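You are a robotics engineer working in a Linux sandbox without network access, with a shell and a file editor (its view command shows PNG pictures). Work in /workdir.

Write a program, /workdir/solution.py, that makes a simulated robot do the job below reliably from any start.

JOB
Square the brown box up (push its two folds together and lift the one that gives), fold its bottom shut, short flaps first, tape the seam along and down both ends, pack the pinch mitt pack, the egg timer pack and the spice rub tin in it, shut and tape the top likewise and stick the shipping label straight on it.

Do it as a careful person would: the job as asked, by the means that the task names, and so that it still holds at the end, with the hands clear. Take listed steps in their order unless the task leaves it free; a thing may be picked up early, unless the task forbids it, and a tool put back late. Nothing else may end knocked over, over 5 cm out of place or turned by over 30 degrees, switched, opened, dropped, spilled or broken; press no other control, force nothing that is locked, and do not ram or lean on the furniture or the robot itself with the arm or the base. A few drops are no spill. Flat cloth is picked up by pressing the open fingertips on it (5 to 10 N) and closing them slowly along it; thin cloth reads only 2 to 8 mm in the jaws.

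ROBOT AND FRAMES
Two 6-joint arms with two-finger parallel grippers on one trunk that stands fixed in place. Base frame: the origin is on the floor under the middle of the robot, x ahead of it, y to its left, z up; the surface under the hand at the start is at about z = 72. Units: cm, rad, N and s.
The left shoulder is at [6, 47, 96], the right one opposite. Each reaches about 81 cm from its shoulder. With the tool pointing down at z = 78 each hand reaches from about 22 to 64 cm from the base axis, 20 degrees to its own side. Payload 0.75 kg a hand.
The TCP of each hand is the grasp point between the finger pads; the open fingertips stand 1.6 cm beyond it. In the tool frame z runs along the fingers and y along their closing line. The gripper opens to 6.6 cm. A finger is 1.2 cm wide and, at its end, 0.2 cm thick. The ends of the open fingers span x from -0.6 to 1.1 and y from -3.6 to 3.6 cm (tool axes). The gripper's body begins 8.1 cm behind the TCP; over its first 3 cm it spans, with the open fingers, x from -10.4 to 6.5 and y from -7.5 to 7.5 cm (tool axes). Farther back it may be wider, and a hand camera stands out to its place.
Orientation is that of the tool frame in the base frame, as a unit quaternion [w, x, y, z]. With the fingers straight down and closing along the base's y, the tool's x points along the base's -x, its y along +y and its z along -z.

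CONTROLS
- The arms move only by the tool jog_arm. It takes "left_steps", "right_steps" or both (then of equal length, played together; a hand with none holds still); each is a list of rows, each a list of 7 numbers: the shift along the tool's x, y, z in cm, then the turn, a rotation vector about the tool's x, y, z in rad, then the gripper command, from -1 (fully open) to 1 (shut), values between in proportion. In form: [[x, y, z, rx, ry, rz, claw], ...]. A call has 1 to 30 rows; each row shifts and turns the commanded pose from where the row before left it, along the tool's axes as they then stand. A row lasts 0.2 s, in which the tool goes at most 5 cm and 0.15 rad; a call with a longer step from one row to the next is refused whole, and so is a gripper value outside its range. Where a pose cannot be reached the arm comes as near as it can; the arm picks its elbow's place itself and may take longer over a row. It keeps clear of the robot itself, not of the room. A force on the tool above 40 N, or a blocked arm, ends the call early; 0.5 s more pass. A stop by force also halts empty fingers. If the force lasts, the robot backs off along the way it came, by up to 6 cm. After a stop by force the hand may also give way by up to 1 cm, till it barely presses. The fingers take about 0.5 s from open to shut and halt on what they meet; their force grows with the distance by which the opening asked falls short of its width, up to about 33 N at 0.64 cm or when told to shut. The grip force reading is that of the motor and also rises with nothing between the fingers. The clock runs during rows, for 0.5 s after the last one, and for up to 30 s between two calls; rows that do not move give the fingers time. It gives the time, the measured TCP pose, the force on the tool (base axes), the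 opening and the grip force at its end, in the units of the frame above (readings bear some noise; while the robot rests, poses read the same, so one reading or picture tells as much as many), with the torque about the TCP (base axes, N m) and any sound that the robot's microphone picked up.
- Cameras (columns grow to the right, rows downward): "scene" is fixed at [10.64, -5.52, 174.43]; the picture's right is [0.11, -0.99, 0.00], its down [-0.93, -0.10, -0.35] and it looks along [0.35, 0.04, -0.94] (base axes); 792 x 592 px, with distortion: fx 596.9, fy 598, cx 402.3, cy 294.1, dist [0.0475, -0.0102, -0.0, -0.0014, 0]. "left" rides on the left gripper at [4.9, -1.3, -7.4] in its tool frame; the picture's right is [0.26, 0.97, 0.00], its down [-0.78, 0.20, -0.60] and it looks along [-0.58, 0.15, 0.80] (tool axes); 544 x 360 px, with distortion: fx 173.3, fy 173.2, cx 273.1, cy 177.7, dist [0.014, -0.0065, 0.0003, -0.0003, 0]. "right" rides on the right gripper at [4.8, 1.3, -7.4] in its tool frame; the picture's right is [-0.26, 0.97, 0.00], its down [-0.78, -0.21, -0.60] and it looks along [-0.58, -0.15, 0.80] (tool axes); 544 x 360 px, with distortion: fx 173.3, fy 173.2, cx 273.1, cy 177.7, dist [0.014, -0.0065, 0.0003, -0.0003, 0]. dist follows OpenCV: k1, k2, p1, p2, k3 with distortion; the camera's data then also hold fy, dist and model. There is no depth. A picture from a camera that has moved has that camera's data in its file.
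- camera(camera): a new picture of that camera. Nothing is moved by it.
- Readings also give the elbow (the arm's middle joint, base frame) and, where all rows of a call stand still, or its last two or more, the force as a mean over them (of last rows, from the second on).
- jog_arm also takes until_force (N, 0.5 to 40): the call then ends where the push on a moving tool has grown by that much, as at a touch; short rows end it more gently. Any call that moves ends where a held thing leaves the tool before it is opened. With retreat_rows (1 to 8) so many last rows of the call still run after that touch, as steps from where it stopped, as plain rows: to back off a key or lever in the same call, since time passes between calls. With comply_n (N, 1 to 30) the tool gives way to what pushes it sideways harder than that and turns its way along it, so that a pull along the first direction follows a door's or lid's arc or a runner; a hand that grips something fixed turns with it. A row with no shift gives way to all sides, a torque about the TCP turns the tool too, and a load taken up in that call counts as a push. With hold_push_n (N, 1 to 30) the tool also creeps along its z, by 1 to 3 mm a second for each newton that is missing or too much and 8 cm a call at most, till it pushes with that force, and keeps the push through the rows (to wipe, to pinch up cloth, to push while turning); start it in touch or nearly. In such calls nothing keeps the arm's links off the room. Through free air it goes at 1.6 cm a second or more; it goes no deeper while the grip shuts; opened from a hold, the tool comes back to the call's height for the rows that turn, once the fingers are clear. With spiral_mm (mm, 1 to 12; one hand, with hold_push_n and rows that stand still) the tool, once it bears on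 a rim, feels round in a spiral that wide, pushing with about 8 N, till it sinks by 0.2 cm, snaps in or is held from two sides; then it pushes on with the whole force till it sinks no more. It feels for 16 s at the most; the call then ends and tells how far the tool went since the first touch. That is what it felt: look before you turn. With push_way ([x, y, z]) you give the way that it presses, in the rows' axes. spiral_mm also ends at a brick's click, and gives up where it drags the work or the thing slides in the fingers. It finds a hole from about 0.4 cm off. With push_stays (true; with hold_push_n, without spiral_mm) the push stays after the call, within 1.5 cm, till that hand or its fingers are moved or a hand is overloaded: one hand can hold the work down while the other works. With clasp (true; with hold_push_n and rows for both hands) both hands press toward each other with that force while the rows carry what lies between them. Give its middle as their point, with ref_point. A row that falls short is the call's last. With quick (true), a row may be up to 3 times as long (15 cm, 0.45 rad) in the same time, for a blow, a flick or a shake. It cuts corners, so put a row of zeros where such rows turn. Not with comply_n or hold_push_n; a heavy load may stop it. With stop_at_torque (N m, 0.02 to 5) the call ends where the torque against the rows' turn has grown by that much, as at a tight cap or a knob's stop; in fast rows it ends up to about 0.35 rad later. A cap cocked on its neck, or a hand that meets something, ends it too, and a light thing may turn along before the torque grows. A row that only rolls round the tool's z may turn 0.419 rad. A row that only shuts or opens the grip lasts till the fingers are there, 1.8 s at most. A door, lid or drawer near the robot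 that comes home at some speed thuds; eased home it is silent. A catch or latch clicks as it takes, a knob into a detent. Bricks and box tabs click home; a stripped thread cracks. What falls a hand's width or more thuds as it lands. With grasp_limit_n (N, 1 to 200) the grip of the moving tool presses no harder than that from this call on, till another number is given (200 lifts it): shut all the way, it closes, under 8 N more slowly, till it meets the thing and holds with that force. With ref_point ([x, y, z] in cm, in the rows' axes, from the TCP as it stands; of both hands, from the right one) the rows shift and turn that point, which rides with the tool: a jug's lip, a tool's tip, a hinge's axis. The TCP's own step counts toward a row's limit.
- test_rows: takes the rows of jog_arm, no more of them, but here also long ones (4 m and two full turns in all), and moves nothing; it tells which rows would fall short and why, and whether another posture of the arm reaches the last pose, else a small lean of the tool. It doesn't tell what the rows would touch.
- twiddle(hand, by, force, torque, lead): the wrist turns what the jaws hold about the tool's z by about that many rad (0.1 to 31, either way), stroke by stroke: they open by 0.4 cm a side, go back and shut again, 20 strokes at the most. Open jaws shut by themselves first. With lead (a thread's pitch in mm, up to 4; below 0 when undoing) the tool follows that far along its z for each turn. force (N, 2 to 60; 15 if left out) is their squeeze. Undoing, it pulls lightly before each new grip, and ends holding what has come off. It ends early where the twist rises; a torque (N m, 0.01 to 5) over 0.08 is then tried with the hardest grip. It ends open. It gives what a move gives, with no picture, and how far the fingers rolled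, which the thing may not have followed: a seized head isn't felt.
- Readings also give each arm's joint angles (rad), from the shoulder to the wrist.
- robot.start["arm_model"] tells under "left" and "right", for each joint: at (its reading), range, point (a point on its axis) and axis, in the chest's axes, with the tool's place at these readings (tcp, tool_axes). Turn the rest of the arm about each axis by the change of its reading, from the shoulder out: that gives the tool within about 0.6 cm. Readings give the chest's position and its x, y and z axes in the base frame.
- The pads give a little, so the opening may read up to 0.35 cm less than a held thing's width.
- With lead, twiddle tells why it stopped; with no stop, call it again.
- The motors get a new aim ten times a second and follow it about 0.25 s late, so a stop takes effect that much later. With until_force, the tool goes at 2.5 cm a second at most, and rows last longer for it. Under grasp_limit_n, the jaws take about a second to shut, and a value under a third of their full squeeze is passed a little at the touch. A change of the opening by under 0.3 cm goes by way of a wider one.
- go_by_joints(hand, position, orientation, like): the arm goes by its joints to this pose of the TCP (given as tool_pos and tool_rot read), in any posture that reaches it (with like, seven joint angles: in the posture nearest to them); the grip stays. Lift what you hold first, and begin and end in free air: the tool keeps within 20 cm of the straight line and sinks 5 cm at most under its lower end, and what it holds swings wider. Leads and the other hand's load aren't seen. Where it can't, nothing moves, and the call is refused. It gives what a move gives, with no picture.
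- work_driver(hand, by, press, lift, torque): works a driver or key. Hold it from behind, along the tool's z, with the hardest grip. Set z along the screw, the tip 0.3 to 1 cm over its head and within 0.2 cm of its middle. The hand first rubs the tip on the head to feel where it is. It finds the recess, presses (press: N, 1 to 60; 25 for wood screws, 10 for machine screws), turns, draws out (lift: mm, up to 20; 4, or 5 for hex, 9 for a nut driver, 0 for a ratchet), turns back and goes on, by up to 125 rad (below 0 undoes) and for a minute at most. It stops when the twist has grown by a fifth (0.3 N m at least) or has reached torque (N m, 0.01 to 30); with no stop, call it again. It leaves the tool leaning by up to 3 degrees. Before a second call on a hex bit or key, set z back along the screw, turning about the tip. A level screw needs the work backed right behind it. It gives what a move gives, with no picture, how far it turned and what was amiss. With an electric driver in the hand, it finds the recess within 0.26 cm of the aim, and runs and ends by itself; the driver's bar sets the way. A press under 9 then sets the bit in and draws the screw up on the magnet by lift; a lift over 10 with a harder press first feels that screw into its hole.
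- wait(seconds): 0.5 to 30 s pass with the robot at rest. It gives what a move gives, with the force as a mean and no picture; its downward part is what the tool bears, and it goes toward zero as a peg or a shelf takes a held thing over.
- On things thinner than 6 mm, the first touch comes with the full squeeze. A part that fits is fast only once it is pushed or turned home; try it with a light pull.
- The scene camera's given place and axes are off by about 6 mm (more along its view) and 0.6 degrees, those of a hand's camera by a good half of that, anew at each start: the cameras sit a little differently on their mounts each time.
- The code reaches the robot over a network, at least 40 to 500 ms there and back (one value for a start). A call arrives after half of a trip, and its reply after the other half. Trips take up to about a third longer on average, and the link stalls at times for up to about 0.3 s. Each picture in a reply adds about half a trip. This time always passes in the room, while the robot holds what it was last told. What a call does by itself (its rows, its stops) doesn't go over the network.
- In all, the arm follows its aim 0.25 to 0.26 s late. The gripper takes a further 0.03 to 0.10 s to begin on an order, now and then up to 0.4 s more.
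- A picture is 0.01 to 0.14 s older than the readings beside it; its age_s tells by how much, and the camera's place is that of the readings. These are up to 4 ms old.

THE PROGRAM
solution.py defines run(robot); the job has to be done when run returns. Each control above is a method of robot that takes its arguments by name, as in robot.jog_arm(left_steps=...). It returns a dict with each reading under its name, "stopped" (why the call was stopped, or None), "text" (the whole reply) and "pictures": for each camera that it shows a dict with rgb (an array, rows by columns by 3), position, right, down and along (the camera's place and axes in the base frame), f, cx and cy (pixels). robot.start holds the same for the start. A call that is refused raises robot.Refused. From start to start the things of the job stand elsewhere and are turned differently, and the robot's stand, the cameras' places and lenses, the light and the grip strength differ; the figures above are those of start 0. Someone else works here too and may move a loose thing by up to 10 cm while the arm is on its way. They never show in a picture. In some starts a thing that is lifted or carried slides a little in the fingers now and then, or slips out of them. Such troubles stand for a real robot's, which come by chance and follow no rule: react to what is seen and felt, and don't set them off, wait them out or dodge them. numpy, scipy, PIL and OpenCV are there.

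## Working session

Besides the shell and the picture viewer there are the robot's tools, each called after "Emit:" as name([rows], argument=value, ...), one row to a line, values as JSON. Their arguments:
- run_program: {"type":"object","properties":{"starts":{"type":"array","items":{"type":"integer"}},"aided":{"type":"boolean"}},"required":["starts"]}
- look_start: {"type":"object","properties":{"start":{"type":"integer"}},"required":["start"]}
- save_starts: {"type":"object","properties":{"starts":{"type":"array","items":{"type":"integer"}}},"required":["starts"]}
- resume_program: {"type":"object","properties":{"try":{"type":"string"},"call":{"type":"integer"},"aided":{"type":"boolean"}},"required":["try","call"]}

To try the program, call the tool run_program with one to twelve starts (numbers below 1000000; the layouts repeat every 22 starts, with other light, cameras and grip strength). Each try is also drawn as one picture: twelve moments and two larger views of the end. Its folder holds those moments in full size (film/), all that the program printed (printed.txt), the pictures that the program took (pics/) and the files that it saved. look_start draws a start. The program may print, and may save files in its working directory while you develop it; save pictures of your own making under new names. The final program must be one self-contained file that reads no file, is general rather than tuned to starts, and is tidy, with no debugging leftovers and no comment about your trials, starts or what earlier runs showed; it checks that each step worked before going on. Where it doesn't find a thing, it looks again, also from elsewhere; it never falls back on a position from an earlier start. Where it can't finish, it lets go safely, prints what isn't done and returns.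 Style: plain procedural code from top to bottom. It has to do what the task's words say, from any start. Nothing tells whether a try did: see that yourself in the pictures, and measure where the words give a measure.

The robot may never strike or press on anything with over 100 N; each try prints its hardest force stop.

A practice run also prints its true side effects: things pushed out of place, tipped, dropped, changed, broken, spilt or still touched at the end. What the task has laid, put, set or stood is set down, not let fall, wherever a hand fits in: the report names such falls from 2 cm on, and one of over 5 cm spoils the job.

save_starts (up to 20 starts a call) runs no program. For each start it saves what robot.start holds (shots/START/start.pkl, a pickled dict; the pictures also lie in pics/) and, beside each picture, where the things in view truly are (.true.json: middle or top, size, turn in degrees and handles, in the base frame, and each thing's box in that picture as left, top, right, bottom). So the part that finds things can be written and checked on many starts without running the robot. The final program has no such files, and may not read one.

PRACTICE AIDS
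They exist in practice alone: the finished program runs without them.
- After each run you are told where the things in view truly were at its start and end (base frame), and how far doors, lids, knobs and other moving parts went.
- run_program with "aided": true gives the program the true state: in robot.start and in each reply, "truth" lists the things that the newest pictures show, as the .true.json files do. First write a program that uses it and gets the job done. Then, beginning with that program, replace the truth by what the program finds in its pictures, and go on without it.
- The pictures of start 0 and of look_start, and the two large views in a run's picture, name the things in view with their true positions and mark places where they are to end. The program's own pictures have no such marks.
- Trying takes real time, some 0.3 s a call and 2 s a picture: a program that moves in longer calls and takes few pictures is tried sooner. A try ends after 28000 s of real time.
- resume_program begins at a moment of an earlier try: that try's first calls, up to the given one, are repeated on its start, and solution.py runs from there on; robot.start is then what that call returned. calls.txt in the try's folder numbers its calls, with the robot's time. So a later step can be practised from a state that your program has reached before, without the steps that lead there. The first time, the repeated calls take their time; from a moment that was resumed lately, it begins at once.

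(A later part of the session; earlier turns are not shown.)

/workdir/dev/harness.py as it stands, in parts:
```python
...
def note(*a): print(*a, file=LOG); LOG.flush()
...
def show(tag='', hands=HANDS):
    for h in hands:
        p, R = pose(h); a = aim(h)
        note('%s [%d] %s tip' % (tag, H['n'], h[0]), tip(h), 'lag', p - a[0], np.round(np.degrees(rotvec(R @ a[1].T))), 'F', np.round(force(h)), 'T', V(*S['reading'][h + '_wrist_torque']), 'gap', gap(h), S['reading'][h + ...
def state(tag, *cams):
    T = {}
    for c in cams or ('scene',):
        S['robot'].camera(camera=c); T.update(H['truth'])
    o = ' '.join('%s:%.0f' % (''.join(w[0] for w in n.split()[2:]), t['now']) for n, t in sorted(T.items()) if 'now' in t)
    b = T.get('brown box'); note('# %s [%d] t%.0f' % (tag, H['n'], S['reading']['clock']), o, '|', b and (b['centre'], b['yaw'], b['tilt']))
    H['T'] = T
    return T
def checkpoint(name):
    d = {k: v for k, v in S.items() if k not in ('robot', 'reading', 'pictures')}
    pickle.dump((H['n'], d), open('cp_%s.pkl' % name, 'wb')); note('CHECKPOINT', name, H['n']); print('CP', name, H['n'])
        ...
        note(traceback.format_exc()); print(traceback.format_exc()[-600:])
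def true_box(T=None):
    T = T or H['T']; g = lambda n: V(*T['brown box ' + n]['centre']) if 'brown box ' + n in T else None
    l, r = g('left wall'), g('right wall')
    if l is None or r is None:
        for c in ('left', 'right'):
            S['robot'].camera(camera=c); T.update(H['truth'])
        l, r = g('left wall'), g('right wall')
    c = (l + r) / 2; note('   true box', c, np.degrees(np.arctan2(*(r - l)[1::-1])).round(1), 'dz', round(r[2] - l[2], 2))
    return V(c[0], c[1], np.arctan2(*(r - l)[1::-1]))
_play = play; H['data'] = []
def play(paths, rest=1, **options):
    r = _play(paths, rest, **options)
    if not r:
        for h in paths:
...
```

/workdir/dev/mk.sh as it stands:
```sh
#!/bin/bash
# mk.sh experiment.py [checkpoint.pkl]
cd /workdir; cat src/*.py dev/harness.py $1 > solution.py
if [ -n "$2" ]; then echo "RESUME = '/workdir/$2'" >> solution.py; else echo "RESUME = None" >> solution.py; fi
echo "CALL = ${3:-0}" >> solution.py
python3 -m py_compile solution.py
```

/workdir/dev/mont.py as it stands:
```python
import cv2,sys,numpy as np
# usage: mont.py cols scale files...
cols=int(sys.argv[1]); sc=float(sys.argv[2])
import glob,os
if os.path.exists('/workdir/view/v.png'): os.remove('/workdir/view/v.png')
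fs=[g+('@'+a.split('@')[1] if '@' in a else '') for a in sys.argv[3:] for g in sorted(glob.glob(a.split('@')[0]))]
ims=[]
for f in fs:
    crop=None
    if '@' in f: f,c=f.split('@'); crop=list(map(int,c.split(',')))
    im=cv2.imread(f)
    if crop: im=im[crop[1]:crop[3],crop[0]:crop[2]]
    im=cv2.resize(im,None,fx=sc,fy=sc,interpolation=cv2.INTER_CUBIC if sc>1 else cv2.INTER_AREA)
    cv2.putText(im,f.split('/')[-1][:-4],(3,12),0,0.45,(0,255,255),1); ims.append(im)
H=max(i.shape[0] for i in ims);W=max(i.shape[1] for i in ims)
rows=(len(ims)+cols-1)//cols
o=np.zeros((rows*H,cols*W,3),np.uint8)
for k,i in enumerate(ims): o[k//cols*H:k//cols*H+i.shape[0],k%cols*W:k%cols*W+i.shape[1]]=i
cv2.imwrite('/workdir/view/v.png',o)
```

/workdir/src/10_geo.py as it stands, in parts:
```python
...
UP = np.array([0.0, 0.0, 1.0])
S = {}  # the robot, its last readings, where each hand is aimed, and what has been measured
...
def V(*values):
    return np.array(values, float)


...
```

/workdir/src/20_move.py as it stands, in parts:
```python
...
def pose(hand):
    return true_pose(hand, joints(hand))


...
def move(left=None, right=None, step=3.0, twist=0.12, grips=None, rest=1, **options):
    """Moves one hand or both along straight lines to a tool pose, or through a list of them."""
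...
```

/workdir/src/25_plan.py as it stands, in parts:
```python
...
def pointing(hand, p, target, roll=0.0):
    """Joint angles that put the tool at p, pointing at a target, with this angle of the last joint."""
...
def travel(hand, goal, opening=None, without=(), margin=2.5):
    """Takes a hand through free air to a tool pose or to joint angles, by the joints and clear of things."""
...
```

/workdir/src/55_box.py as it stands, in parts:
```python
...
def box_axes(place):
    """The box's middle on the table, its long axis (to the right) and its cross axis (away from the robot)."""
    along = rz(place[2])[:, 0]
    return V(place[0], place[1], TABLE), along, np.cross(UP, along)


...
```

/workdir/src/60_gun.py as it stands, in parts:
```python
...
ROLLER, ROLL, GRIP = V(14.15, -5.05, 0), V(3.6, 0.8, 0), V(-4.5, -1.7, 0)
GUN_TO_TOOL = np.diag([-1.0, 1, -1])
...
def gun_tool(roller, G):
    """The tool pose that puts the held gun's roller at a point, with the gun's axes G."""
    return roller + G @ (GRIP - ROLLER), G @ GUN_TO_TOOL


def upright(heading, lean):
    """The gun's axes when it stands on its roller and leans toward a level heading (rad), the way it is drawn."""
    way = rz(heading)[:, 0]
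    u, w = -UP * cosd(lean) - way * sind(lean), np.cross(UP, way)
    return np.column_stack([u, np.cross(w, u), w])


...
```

```bash
cd /workdir; dev/L 150 | sed 's/^#.*|/#/'; R=$(ls -d runs/* | tail -1); python3 dev/mont.py 5 1.1 $(for f in $(ls $R/*_scene.png | tail -13); do echo $f@200,80,540,420; done) $R/*_left.png
```

```text
runs/039_start3
# ([28.7, -12.7, 85.1], -90.0, 90)
   true box [ 36.85 -13.    85.1 ] -89.8 dz 0.0
(-12.3, -5.5, 10) [183] r tip [ 38.57 -25.52 103.91] lag [ 0.06 -0.2  -0.26] [-2.  1. -1.] F [  1.  -1. -15.] T [-0.13 -0.37 -0.13] gap 2.18 24.3
    roller a -13.10 z -5.75 x -0.15
# ([28.7, -12.7, 85.1], -90.0, 90)
(-11.6, -4, 10) [185] r tip [ 38.67 -24.98 105.29] lag [ 0.17 -0.35 -0.38] [-3.  1. -1.] F [  0.  -1. -14.] T [-0.37 -0.36 -0.17] gap 2.18 24.0
    roller a -12.93 z -4.36 x -0.12
# ([28.7, -12.7, 85.1], -90.0, 90)
(-10.8, -2.5, 10) [187] r tip [ 38.71 -24.41 106.57] lag [ 0.21 -0.58 -0.6 ] [-4.  1. -1.] F [  0.  -3. -15.] T [-0.51 -0.33 -0.19] gap 2.18 24.1
    roller a -12.73 z -3.05 x -0.04
# ([28.7, -12.7, 85.1], -90.0, 90)
   call 189 ['heard: rip']
(-10, -1, 10) [189] r tip [ 38.79 -23.69 107.98] lag [ 0.3  -0.66 -0.69] [-4.  1. -1.] F [  0.  -2. -14.] T [-0.58 -0.3  -0.26] gap 2.19 24.1
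    roller a -12.09 z -1.64 x 0.02
# ([28.8, -12.6, 85.2], -89.0, 90)
   call 191 ['heard: rip']
(-9, 0.6, 25) [191] r tip [ 38.36 -16.94 109.79] lag [-0.11  0.1   0.14] [-2. -0. -0.] F [-2. -6. -1.] T [-0.17 -0.3  -0.21] gap 2.19 24.4
    roller a -9.60 z 0.94 x -0.02
# ([28.9, -12.6, 85.1], -89.0, 90)
   call 193 ['heard: rip, rip, rip']
(-2, 0.5, 30) [193] r tip [ 38.51  -8.42 109.14] lag [0.08 0.02 0.09] [-2. -0. -0.] F [ -2. -12.   1.] T [-0.26 -0.08  0.17] gap 2.19 24.6
    roller a -2.75 z 0.88 x 0.20
# ([28.9, -12.6, 85.1], -89.0, 90)
   call 197 ['heard: rip, rip, rip']
   call 198 ['heard: rip, rip, rip']
(12, 0.5, 42) [198] r tip [ 38.43   9.18 107.09] lag [ 0.07  0.01 -0.2 ] [-3. -1. -0.] F [ -4. -18.   0.] T [-0.32 -0.18 -0.1 ] gap 2.19 24.0
    roller a 11.30 z 0.76 x 0.19
# ([28.9, -12.6, 85.1], -89.0, 90)
CHECKPOINT edge 199
   call 200 ['heard: rip']
(13, 0.5, 42) [200] r tip [ 38.41  10.13 107.08] lag [ 0.05 -0.04 -0.21] [-3. -0. -0.] F [ -4. -26.  -1.] T [-0.33 -0.1  -0.15] gap 2.19 24.6
    roller a 12.23 z 0.77 x 0.12
# ([28.9, -12.6, 85.1], -89.0, 90)
(14, 0.5, 42) [202] r tip [ 38.43  11.3  107.03] lag [ 0.08  0.13 -0.26] [-3. -0. -0.] F [ -4. -27.  -0.] T [-0.44 -0.06  0.35] gap 2.19 24.0
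    roller a 13.35 z 0.75 x 0.15
# ([28.9, -12.6, 85.1], -89.0, 90)
Traceback (most recent call last):
  File "solution.py", line 1017, in run
    experiment()
    ~~~~~~~~~~^^
  File "solution.py", line 1048, in experiment
    go((13, 0.5, 42)); go((14, 0.5, 42)); go((15, 0.3, 42)); go((15, -2, 44)); go((13.5, -2.5, 45)); go((13, -5, 45), cams=('scene', 'left'))
                                          ~~^^^^^^^^^^^^^^^
  File "solution.py", line 1041, in go
    r = move(right=[gun(*w) for w in ways], step=0.5, twist=0.06, **k); p, R = pose('right')
  File "solution.py", line 301, in move
    raise Trouble('the %s hand cannot follow its way' % hand)
<run_path>.Trouble: the right hand cannot follow its way
```

View /workdir/view/v.png

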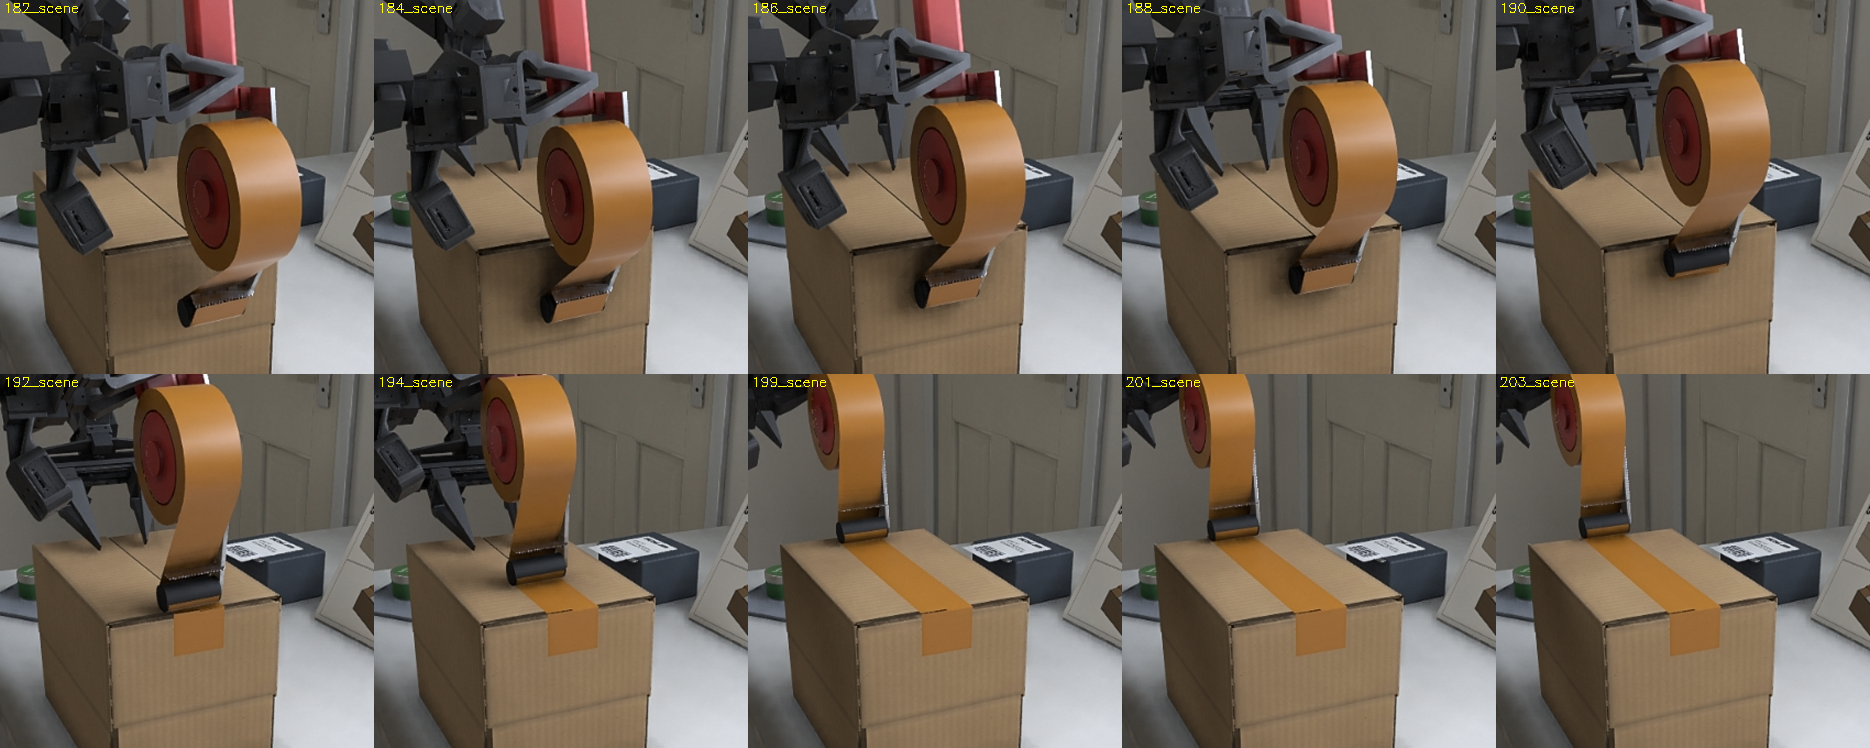

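```bash
cd /workdir
cat > dev/e19.py <<'E'
def experiment():
    state('0'); place = true_box(); middle, along, across = box_axes(place)
    def gun(a, z, lean): return gun_tool(middle - along * a + UP * (18.5 + z), upright(place[2] + np.pi, lean))
    def go(*ways, cams=('left',), **k):
        r = move(right=[gun(*w) for w in ways], step=0.5, twist=0.06, **k); p, R = pose('right')
        roller = p + R @ GUN_TO_TOOL @ (ROLLER - GRIP) - middle
        show(str(ways[-1]), ['right']); note('    roller a %.2f z %.2f x %.2f' % (-roller @ along, roller[2] - 18.5, roller @ across)); state('', *cams)
    travel('left', pointing('left', V(50, 14, 90), V(39, 0, 84), 0.0), 6.6, margin=1)
    go((13, 0.5, 33), (14.5, 0.5, 33)); go((15.5, 0.3, 33)); go((15.5, -2, 33)); go((14, -2.5, 36)); go((13, -4, 38)); go((13, -6, 38), cams=('scene', 'left')); checkpoint('down')
    go((14.5, -5, 20)); go((16, -4, 5)); go((18, -4, 0)); go((20, 3, 0), cams=('scene', 'left'))
E
dev/mk.sh dev/e19.py runs/039_start3/cp_edge.pkl
```

```text
(no output)
```

Emit:
resume_program(try="039_start3", call=199, aided=true)

```text
start 3: the program ran to its end; ended at 436 s after 3 calls; force stops 0; side effects: parcel gun is still touched; picture: runs/040_start3/film.png
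truly, at the start (base frame, cm): brown box middle [39.9, -10.8, 72.2], turned -73.0 degrees; pinch mitt pack middle [47.4, 15.0, 74.4], turned 37.0 degrees; brown box inside top [35.6, -12.2, 80.3], turned -73.0 degrees; egg timer pack middle [41.5, 21.8, 74.2], turned 41.0 degrees; spice rub tin middle [35.5, 28.8, 74.4], turned 41.0 degrees; shipping label middle [66.6, 18.4, 79.5], turned -83.0 degrees; brown box left bottom flap middle [30.3, -9.6, 72.8], turned to 0.0 degrees (shut 90.0, open 0.0); prize tray middle [41.5, 21.8, 72.4], turned 41.0 degrees; brown box left wall middle [38.7, -7.0, 72.8], turned to 2.0 degrees (shut 90.0, open 0.0); brown box front bottom flap middle [31.2, -13.6, 72.2], turned to 0.0 degrees (shut 90.0, open 0.0); brown box left top flap middle [47.0, -4.4, 72.8], turned to 0.0 degrees (shut 90.0, open 0.0); brown box front top flap middle [48.6, -8.1, 72.2], turned to 0.0 degrees (shut 90.0, open 0.0); brown box back bottom flap middle [35.9, -28.8, 73.1], turned to 0.0 degrees (shut 90.0, open 0.0); brown box back wall middle [44.7, -26.1, 73.1], turned to 178.0 degrees (shut 90.0, open 0.0); brown box back top flap middle [53.4, -23.4, 73.1], turned to 0.0 degrees (shut 90.0, open 0.0); brown box right bottom flap middle [37.5, -32.5, 72.5], turned to -0.0 degrees (shut 90.0, open 0.0)
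truly, at the end (base frame, cm): brown box middle [28.9, -12.6, 85.1], turned -89.0 degrees; pinch mitt pack middle [47.5, 17.2, 74.4], turned 39.0 degrees; brown box inside top [37.0, -12.4, 89.6], turned -89.0 degrees; egg timer pack middle [41.4, 23.8, 74.2], turned 42.0 degrees; spice rub tin middle [35.2, 30.6, 74.4], turned 42.0 degrees; shipping label middle [66.6, 18.4, 79.5], turned -83.0 degrees; red tape gun middle [36.7, 4.0, 105.0], turned -87.0 degrees; brown box left bottom flap middle [36.7, -4.5, 89.6], turned to 92.9 degrees (shut 90.0, open 0.0); brown box left wall middle [36.8, -0.5, 85.1], turned to 88.0 degrees (shut 90.0, open 0.0); prize tray middle [41.4, 23.9, 72.4], turned 43.0 degrees; brown box front bottom flap middle [32.9, -12.5, 90.2], turned to 90.4 degrees (shut 90.0, open 0.0); brown box back bottom flap middle [41.2, -12.8, 90.2], turned to 90.4 degrees (shut 90.0, open 0.0); brown box back wall middle [45.2, -12.8, 85.1], turned to 92.0 degrees (shut 90.0, open 0.0); brown box left top flap middle [36.8, -0.6, 76.4], turned to 1.1 degrees (shut 90.0, open 0.0); brown box right bottom flap middle [37.4, -20.8, 89.1], turned to 100.2 degrees (shut 90.0, open 0.0); brown box front top flap middle [28.9, -12.6, 76.0], turned to 1.0 degrees (shut 90.0, open 0.0)
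truly, parts that move: brown box left bottom flap turns from 90 (shut) to 0 (open) degrees: 0 at the start, 0 to 93 on the way, 92.9 at the end; brown box left wall turns from 90 (shut) to 0 (open) degrees: 2 at the start, 2 to 88 on the way, 88 at the end; brown box front bottom flap turns from 90 (shut) to 0 (open) degrees: 0 at the start, 0 to 90.4 on the way, 90.4 at the end; brown box left top flap turns from 90 (shut) to 0 (open) degrees: 0 at the start, 0 to 1.1 on the way, 1.1 at the end; brown box front top flap turns from 90 (shut) to 0 (open) degrees: 0 at the start, 0 to 1.1 on the way, 1 at the end; brown box back bottom flap turns from 90 (shut) to 0 (open) degrees: 0 at the start, 0 to 90.6 on the way, 90.4 at the end; brown box back wall turns from 90 (shut) to 0 (open) degrees: 178 at the start, 92 to 178 on the way, 92 at the end; brown box back top flap turns from 90 (shut) to 0 (open) degrees: 0 at the start, 0 to 0.3 on the way, 0.3 at the end
Traceback (most recent call last):
  File "solution.py", line 1017, in run
    experiment()
    ~~~~~~~~~~^^
  File "solution.py", line 1038, in experiment
    state('0'); place = true_box(); middle, along, across = box_axes(place)
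                        ~~~~~~~~^^
  File "solution.py", line 1027, in true_box
    c = (l + r) / 2; note('   true box', c, np.degrees(np.arctan2(*(r - l)[1::-1])).round(1), 'dz', round(r[2] - l[2], 2))
         ~~^~~
TypeError: unsupported operand type(s) for +: 'float' and 'NoneType'
```

```bash
cd /workdir; dev/L 150 | sed 's/^#.*|/#/'; R=$(ls -d runs/* | tail -1); python3 dev/mont.py 4 1.5 $(for f in $R/*_left.png; do echo $f@110,0,440,260; done)
```

```text
runs/040_start3
# ([28.9, -12.6, 85.1], -89.0, 90)
Traceback (most recent call last):
  File "solution.py", line 1017, in run
    experiment()
    ~~~~~~~~~~^^
  File "solution.py", line 1038, in experiment
    state('0'); place = true_box(); middle, along, across = box_axes(place)
                        ~~~~~~~~^^
  File "solution.py", line 1027, in true_box
    c = (l + r) / 2; note('   true box', c, np.degrees(np.arctan2(*(r - l)[1::-1])).round(1), 'dz', round(r[2] - l[2], 2))
         ~~^~~
TypeError: unsupported operand type(s) for +: 'float' and 'NoneType'
```

View /workdir/view/v.png

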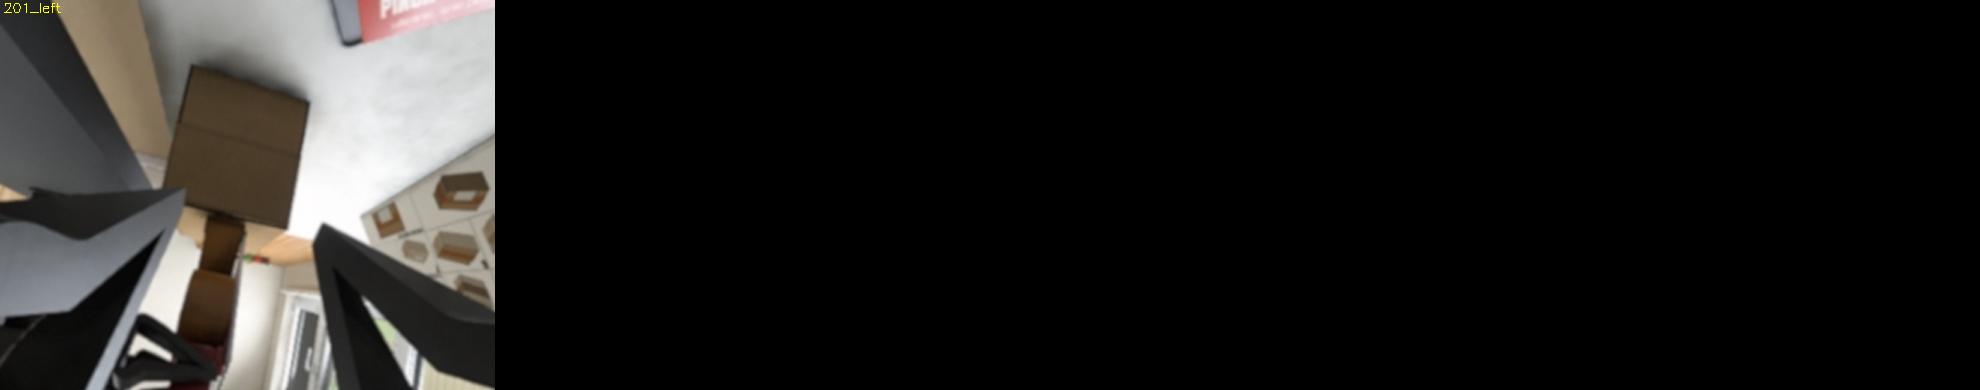

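```bash
cd /workdir; python3 - <<'E'
p='dev/harness.py'; s=open(p).read()
i=s.index('def true_box'); j=s.index('_play = play')
s=s[:i]+'''def true_box(T=None):
    T = T or H['T']
    def pairs():
        g = lambda n: V(*T['brown box ' + n]['centre']) if 'brown box ' + n in T else None
        l, r, b, f = g('left wall'), g('right wall'), g('back wall'), V(*T['brown box']['centre']) if 'brown box' in T else None
        if l is not None and r is not None: return (l + r) / 2, np.arctan2(*(r - l)[1::-1])
        if b is not None and f is not None: return (b + f) / 2, np.radians(T['brown box']['yaw'])
    if pairs() is None:
        for c in ('left', 'right'):
            S['robot'].camera(camera=c); T.update(H['truth'])
    c, a = pairs(); note('   true box', c, np.degrees(a).round(1))
    return V(c[0], c[1], a)
'''+s[j:]
open(p,'w').write(s)
E
sed -i "s/    travel('left', pointing.*/    move(left=(V(49, 12, 90), frame(V(-0.25, -0.9, -0.4), V(1, 0, 0))), step=2, grips={'left': 6.6})/; s/state('0'); place = true_box();/place = V(37.05, -12.7, np.radians(-89.5));/" dev/e19.py;  dev/mk.sh dev/e19.py runs/039_start3/cp_edge.pkl
```

```text
(no output)
```

Emit:
resume_program(try="039_start3", call=199, aided=true)

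```text
start 3: the program ran to its end; ended at 466 s after 23 calls; force stops 0; side effects: parcel gun is still touched; picture: runs/041_start3/film.png
truly, at the start (base frame, cm): brown box middle [39.9, -10.8, 72.2], turned -73.0 degrees; pinch mitt pack middle [47.4, 15.0, 74.4], turned 37.0 degrees; brown box inside top [35.6, -12.2, 80.3], turned -73.0 degrees; egg timer pack middle [41.5, 21.8, 74.2], turned 41.0 degrees; spice rub tin middle [35.5, 28.8, 74.4], turned 41.0 degrees; shipping label middle [66.6, 18.4, 79.5], turned -83.0 degrees; brown box left bottom flap middle [30.3, -9.6, 72.8], turned to 0.0 degrees (shut 90.0, open 0.0); prize tray middle [41.5, 21.8, 72.4], turned 41.0 degrees; brown box left wall middle [38.7, -7.0, 72.8], turned to 2.0 degrees (shut 90.0, open 0.0); brown box front bottom flap middle [31.2, -13.6, 72.2], turned to 0.0 degrees (shut 90.0, open 0.0); brown box left top flap middle [47.0, -4.4, 72.8], turned to 0.0 degrees (shut 90.0, open 0.0); brown box front top flap middle [48.6, -8.1, 72.2], turned to 0.0 degrees (shut 90.0, open 0.0); brown box back bottom flap middle [35.9, -28.8, 73.1], turned to 0.0 degrees (shut 90.0, open 0.0); brown box back wall middle [44.7, -26.1, 73.1], turned to 178.0 degrees (shut 90.0, open 0.0); brown box back top flap middle [53.4, -23.4, 73.1], turned to 0.0 degrees (shut 90.0, open 0.0); brown box right bottom flap middle [37.5, -32.5, 72.5], turned to -0.0 degrees (shut 90.0, open 0.0)
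truly, at the end (base frame, cm): brown box middle [28.9, -14.8, 85.1], turned -87.0 degrees; pinch mitt pack middle [47.5, 17.2, 74.4], turned 39.0 degrees; brown box inside top [37.0, -14.3, 89.6], turned -87.0 degrees; spice rub tin middle [35.2, 30.6, 74.4], turned 42.0 degrees; shipping label middle [66.6, 18.4, 79.5], turned -83.0 degrees; red tape gun middle [36.5, 2.1, 106.6], turned -57.0 degrees; brown box left wall middle [36.4, -2.4, 85.1], turned to 88.0 degrees (shut 90.0, open 0.0); brown box left bottom flap middle [36.5, -6.5, 89.6], turned to 92.8 degrees (shut 90.0, open 0.0); brown box left top flap middle [36.4, -2.5, 76.4], turned to 1.0 degrees (shut 90.0, open 0.0); prize tray middle [41.4, 23.9, 72.4], turned 43.0 degrees; label feeder middle [69.2, 18.7, 75.7], turned -83.0 degrees; brown box back wall middle [45.2, -14.4, 85.1], turned to 92.0 degrees (shut 90.0, open 0.0); brown box back bottom flap middle [41.2, -14.6, 90.2], turned to 90.3 degrees (shut 90.0, open 0.0); brown box front bottom flap middle [32.9, -14.5, 90.2], turned to 90.4 degrees (shut 90.0, open 0.0); brown box back top flap middle [45.2, -14.4, 76.0], turned to 0.3 degrees (shut 90.0, open 0.0); brown box right bottom flap middle [37.6, -22.7, 89.1], turned to 100.0 degrees (shut 90.0, open 0.0)
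truly, parts that move: brown box left bottom flap turns from 90 (shut) to 0 (open) degrees: 0 at the start, 0 to 92.9 on the way, 92.8 at the end; brown box left wall turns from 90 (shut) to 0 (open) degrees: 2 at the start, 2 to 88 on the way, 88 at the end; brown box front bottom flap turns from 90 (shut) to 0 (open) degrees: 0 at the start, 0 to 90.4 on the way, 90.4 at the end; brown box left top flap turns from 90 (shut) to 0 (open) degrees: 0 at the start, 0 to 1.1 on the way, 1 at the end; brown box front top flap turns from 90 (shut) to 0 (open) degrees: 0 at the start, 0 to 1 on the way, 1 at the end; brown box back bottom flap turns from 90 (shut) to 0 (open) degrees: 0 at the start, 0 to 90.4 on the way, 90.3 at the end; brown box back wall turns from 90 (shut) to 0 (open) degrees: 178 at the start, 92 to 178 on the way, 92 at the end; brown box back top flap turns from 90 (shut) to 0 (open) degrees: 0 at the start, 0 to 0.3 on the way, 0.3 at the end
CP down 213
```

```bash
cd /workdir; dev/L 150 | sed 's/^#.*|/#/'; R=$(ls -d runs/* | tail -1); python3 dev/mont.py 4 1.8 $(for f in $R/*_left.png; do echo $f@20,60,300,360; done)
```

```text
runs/041_start3
   call 201 ['heard: rip']
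(14.5, 0.5, 33) [201] r tip [ 38.42   9.52 107.63] lag [-0.04  0.22 -1.03] [0. 0. 0.] F [ -4. -27.  -5.] T [ 0.22 -0.17  0.31] gap 2.18 23.8
    roller a 14.77 z -0.55 x -0.19
# ([28.9, -12.6, 85.1], -89.0, 90)
(15.5, 0.3, 33) [203] r tip [ 38.4   10.52 107.48] lag [-0.05  0.22 -0.99] [0. 0. 0.] F [ -5. -29.  -5.] T [ 0.21 -0.16  0.33] gap 2.18 23.6
    roller a 15.82 z -0.73 x -0.18
# ([28.9, -12.6, 85.1], -89.0, 90)
(15.5, -2, 33) [205] r tip [ 38.37  10.45 105.03] lag [-0.08  0.15 -1.12] [-0.  1.  0.] F [ 0. -6. -1.] T [0.25 0.22 0.23] gap 2.18 23.9
    roller a 15.65 z -3.12 x -0.27
# ([28.9, -12.6, 85.1], -89.0, 90)
(14, -2.5, 36) [207] r tip [ 38.25   9.88 104.02] lag [-0.21  0.17 -1.22] [0. 1. 0.] F [ 7. 33. -7.] T [0.31 0.25 0.05] gap 2.17 24.1
    roller a 14.27 z -3.77 x -0.42
# ([28.9, -12.9, 85.1], -88.0, 90)
(13, -4, 38) [209] r tip [ 38.17   9.5  102.61] lag [-0.29  0.19 -0.82] [ 1.  1. -0.] F [ 5. 27. -7.] T [ 0.29  0.21 -0.2 ] gap 2.18 24.0
    roller a 13.37 z -4.91 x -0.51
# ([28.9, -13.8, 85.1], -88.0, 90)
(13, -6, 38) [211] r tip [ 38.15   9.48 100.68] lag [-0.31  0.17 -0.76] [1. 1. 0.] F [-1.  2.  0.] T [ 0.27  0.23 -0.13] gap 2.18 24.2
    roller a 13.34 z -6.84 x -0.51
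# ([28.9, -14.2, 85.1], -87.0, 90)
CHECKPOINT down 213
(14.5, -5, 20) [214] r tip [ 38.29   5.39 103.32] lag [-0.21  0.26 -1.07] [-0.  1.  0.] F [ 4. 24. -9.] T [ 0.25  0.07 -0.37] gap 2.18 23.8
    roller a 14.64 z -6.05 x -0.37
# ([28.9, -14.7, 85.1], -87.0, 90)
(16, -4, 5) [216] r tip [ 38.23   2.02 104.65] lag [-0.29  0.39 -0.96] [-1.  0. -0.] F [ 3. 21. -8.] T [ 0.14  0.02 -0.39] gap 2.18 23.9
    roller a 16.16 z -4.98 x -0.38
# ([28.9, -14.8, 85.1], -87.0, 90)
(18, -4, 0) [218] r tip [ 38.31   2.2  104.46] lag [-0.21  0.22 -0.92] [-1.  0.  0.] F [ -4. -17.  -3.] T [ 0.08 -0.01  0.02] gap 2.18 24.4
    roller a 17.93 z -4.97 x -0.39
# ([28.9, -14.8, 85.1], -87.0, 90)
(20, 3, 0) [220] r tip [ 38.36   4.37 111.47] lag [-0.15  0.4  -0.91] [-1.  1.  0.] F [ -4. -20.  -6.] T [ 0.05 -0.13  0.21] gap 2.18 24.2
    roller a 20.21 z 2.06 x -0.42
# ([28.9, -14.8, 85.1], -87.0, 90)
```

View /workdir/view/v.png

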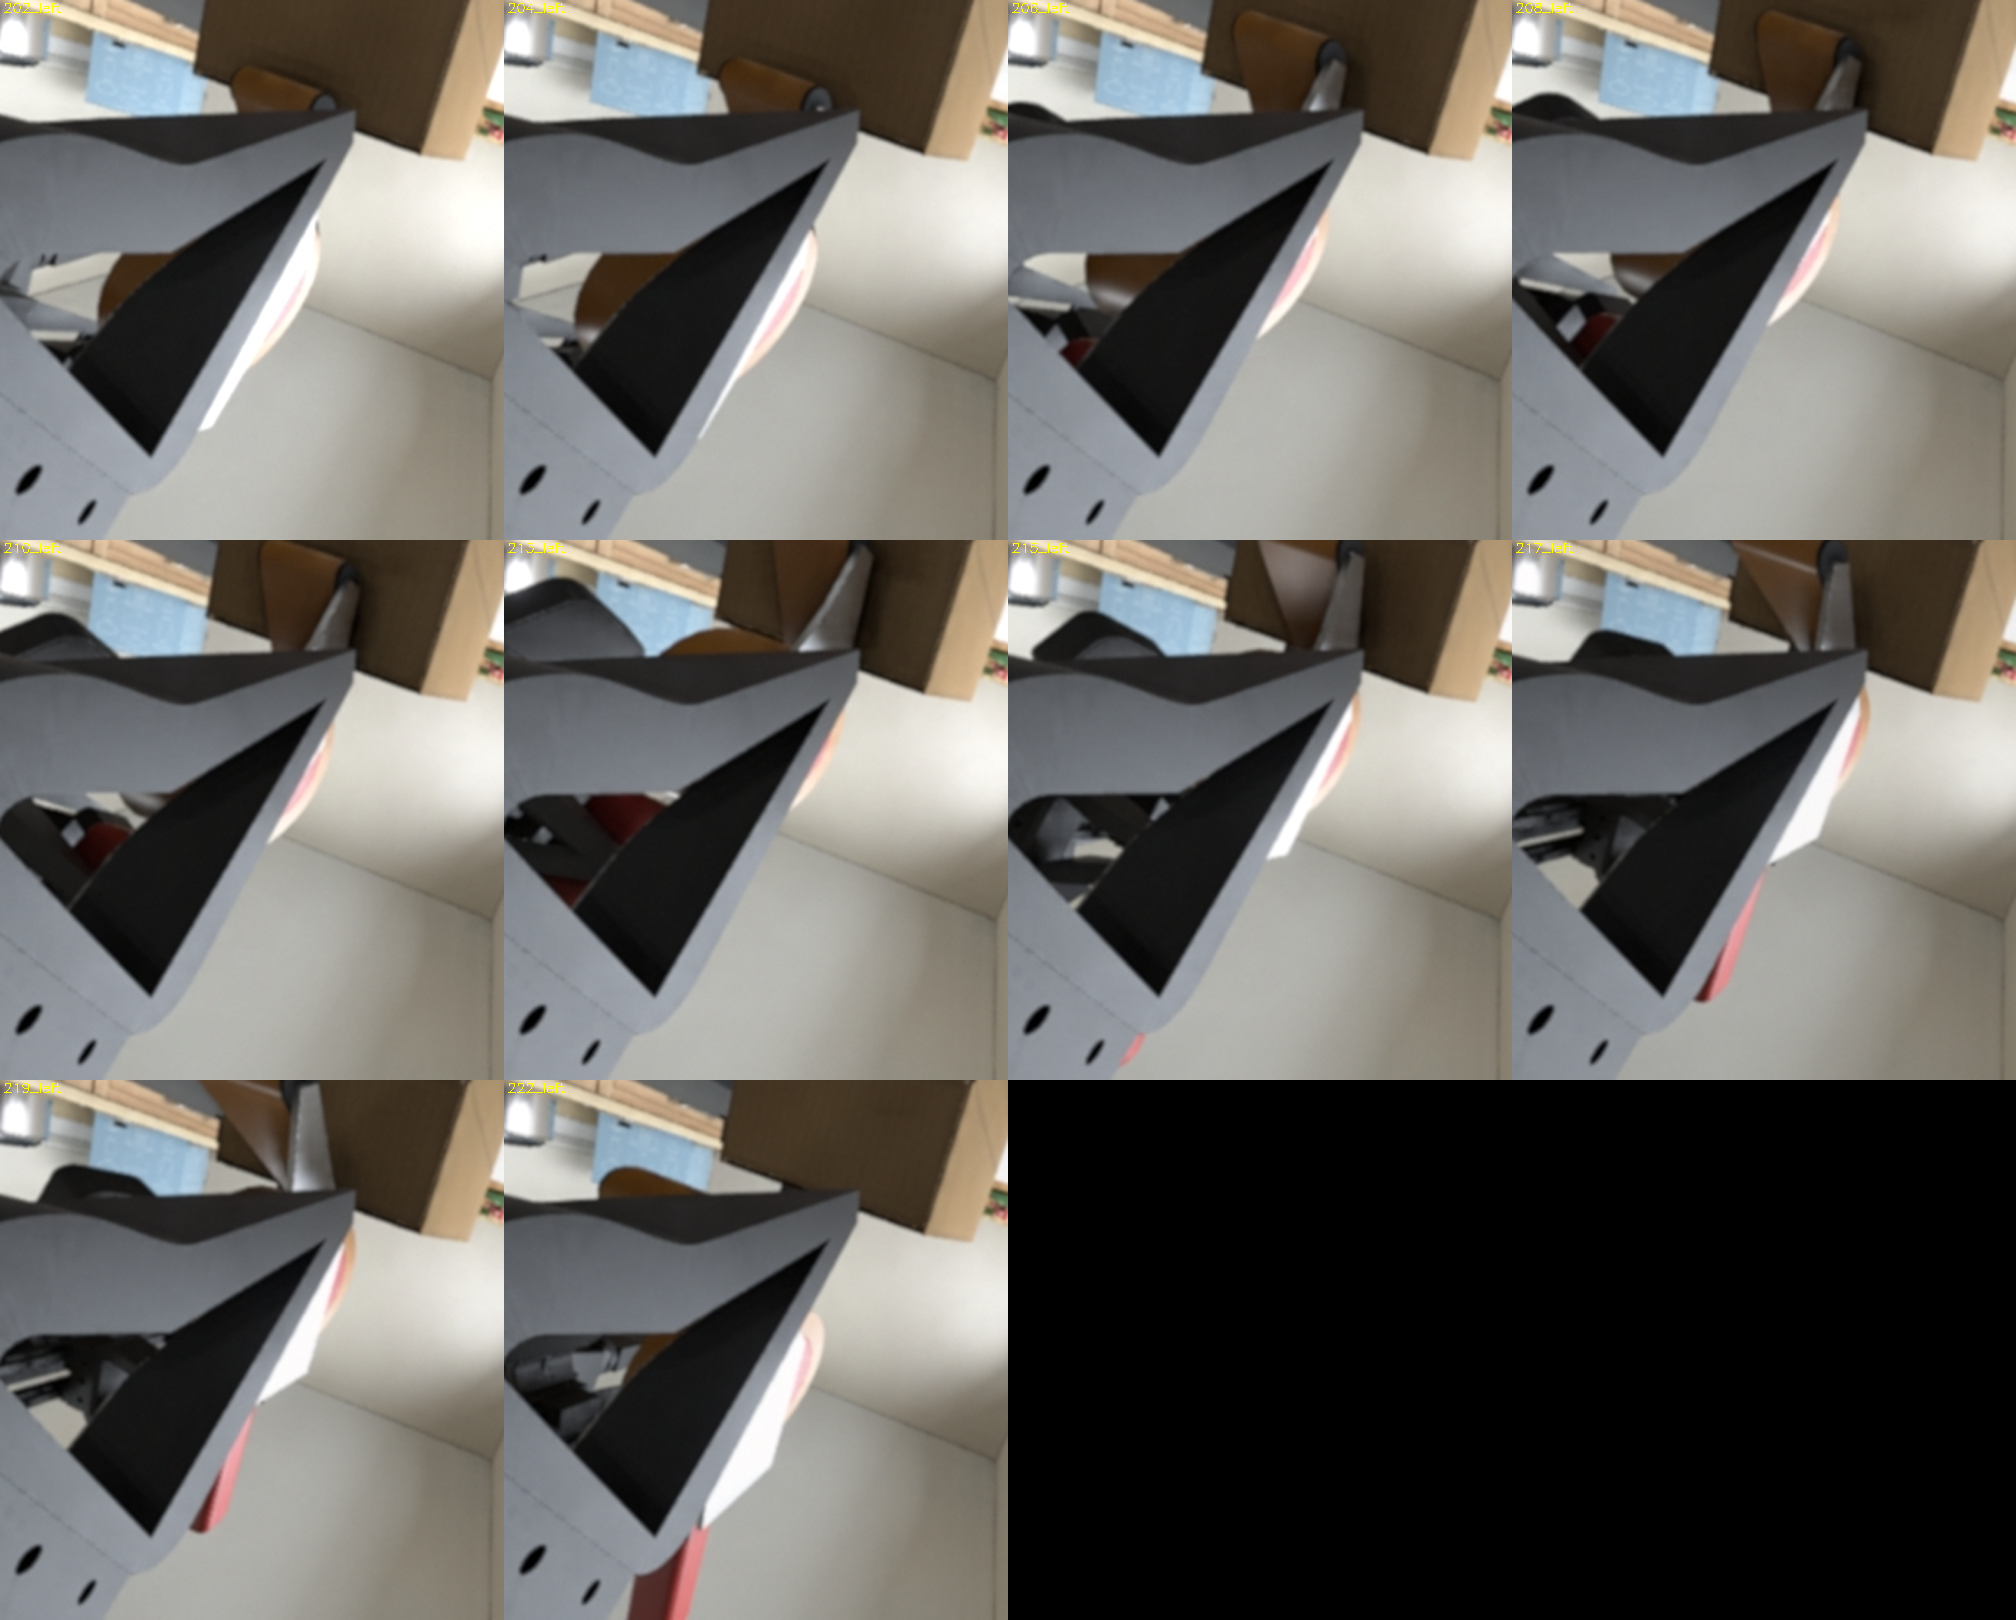

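```bash
cd /workdir; R=runs/041_start3; python3 dev/mont.py 3 2.2 $R/212_scene.png@200,60,520,400 $R/221_scene.png@200,60,520,400 $R/222_left.png@0,0,320,340; ls $R/film | head -20
```

```text
00_434s.png
01_434s.png
02_435s.png
03_435s.png
04_435s.png
05_452s.png
06_452s.png
07_465s.png
08_465s.png
09_465s.png
10_466s.png
11_466s.png
```

View /workdir/view/v.png

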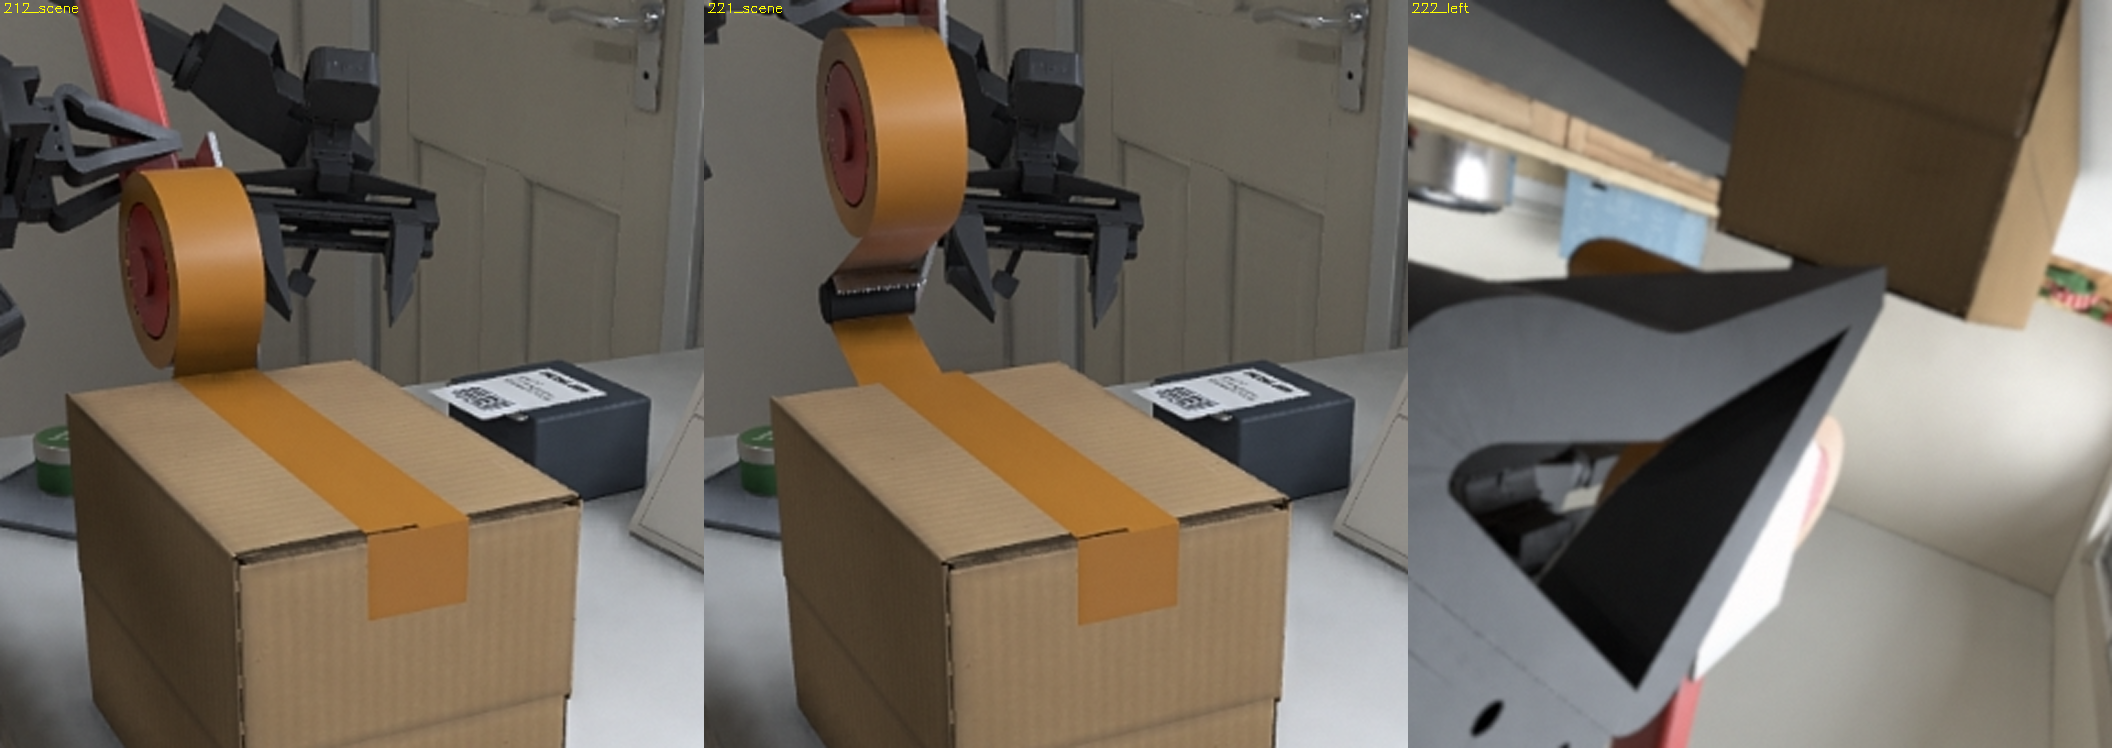

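View /workdir/runs/041_start3/film.png

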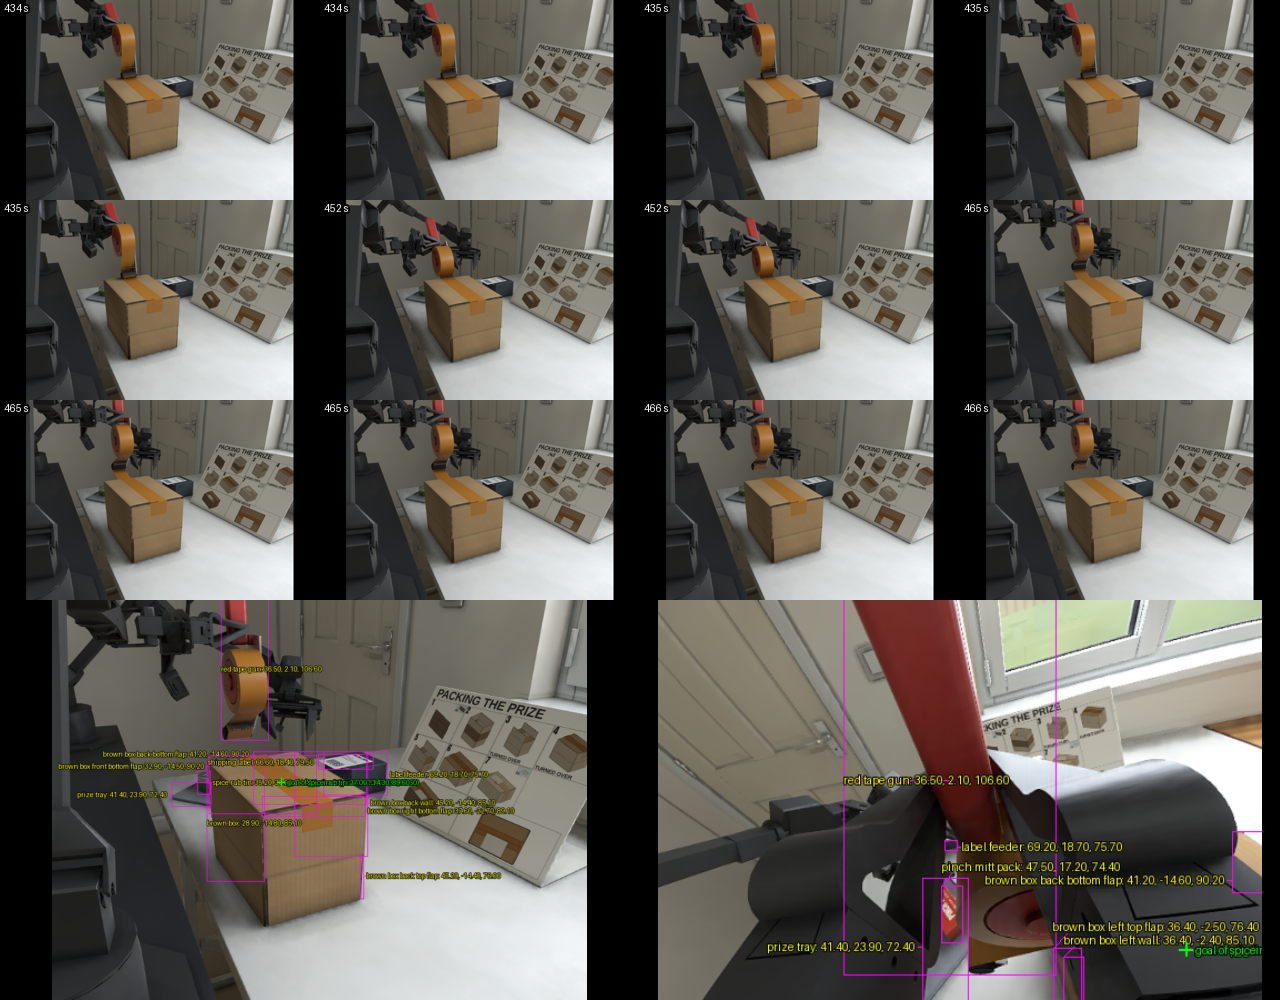

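```bash
cd /workdir; R=runs/041_start3; python3 dev/mont.py 3 2.2 $R/film/09_465s.png@200,60,520,400 $R/film/11_466s.png@200,60,520,400 runs/038_start3/film/11*.png@200,60,520,400; tail -8 $R/calls.txt | cut -c1-250; ls $R
```

```text
215 455.9 s camera
216 458.6 s jog_arm
217 459.0 s camera
218 460.5 s jog_arm
219 460.9 s camera
220 465.0 s jog_arm
221 465.3 s camera
222 465.8 s camera
202_left.pkl
202_left.png
204_left.pkl
204_left.png
206_left.pkl
206_left.png
208_left.pkl
208_left.png
210_left.pkl
210_left.png
212_scene.pkl
212_scene.png
213_left.pkl
213_left.png
215_left.pkl
215_left.png
217_left.pkl
217_left.png
219_left.pkl
219_left.png
221_scene.pkl
221_scene.png
222_left.pkl
222_left.png
calls.txt
cp_down.pkl
data.pkl
film
film.png
log.txt
pics
printed.txt
solution.py
```

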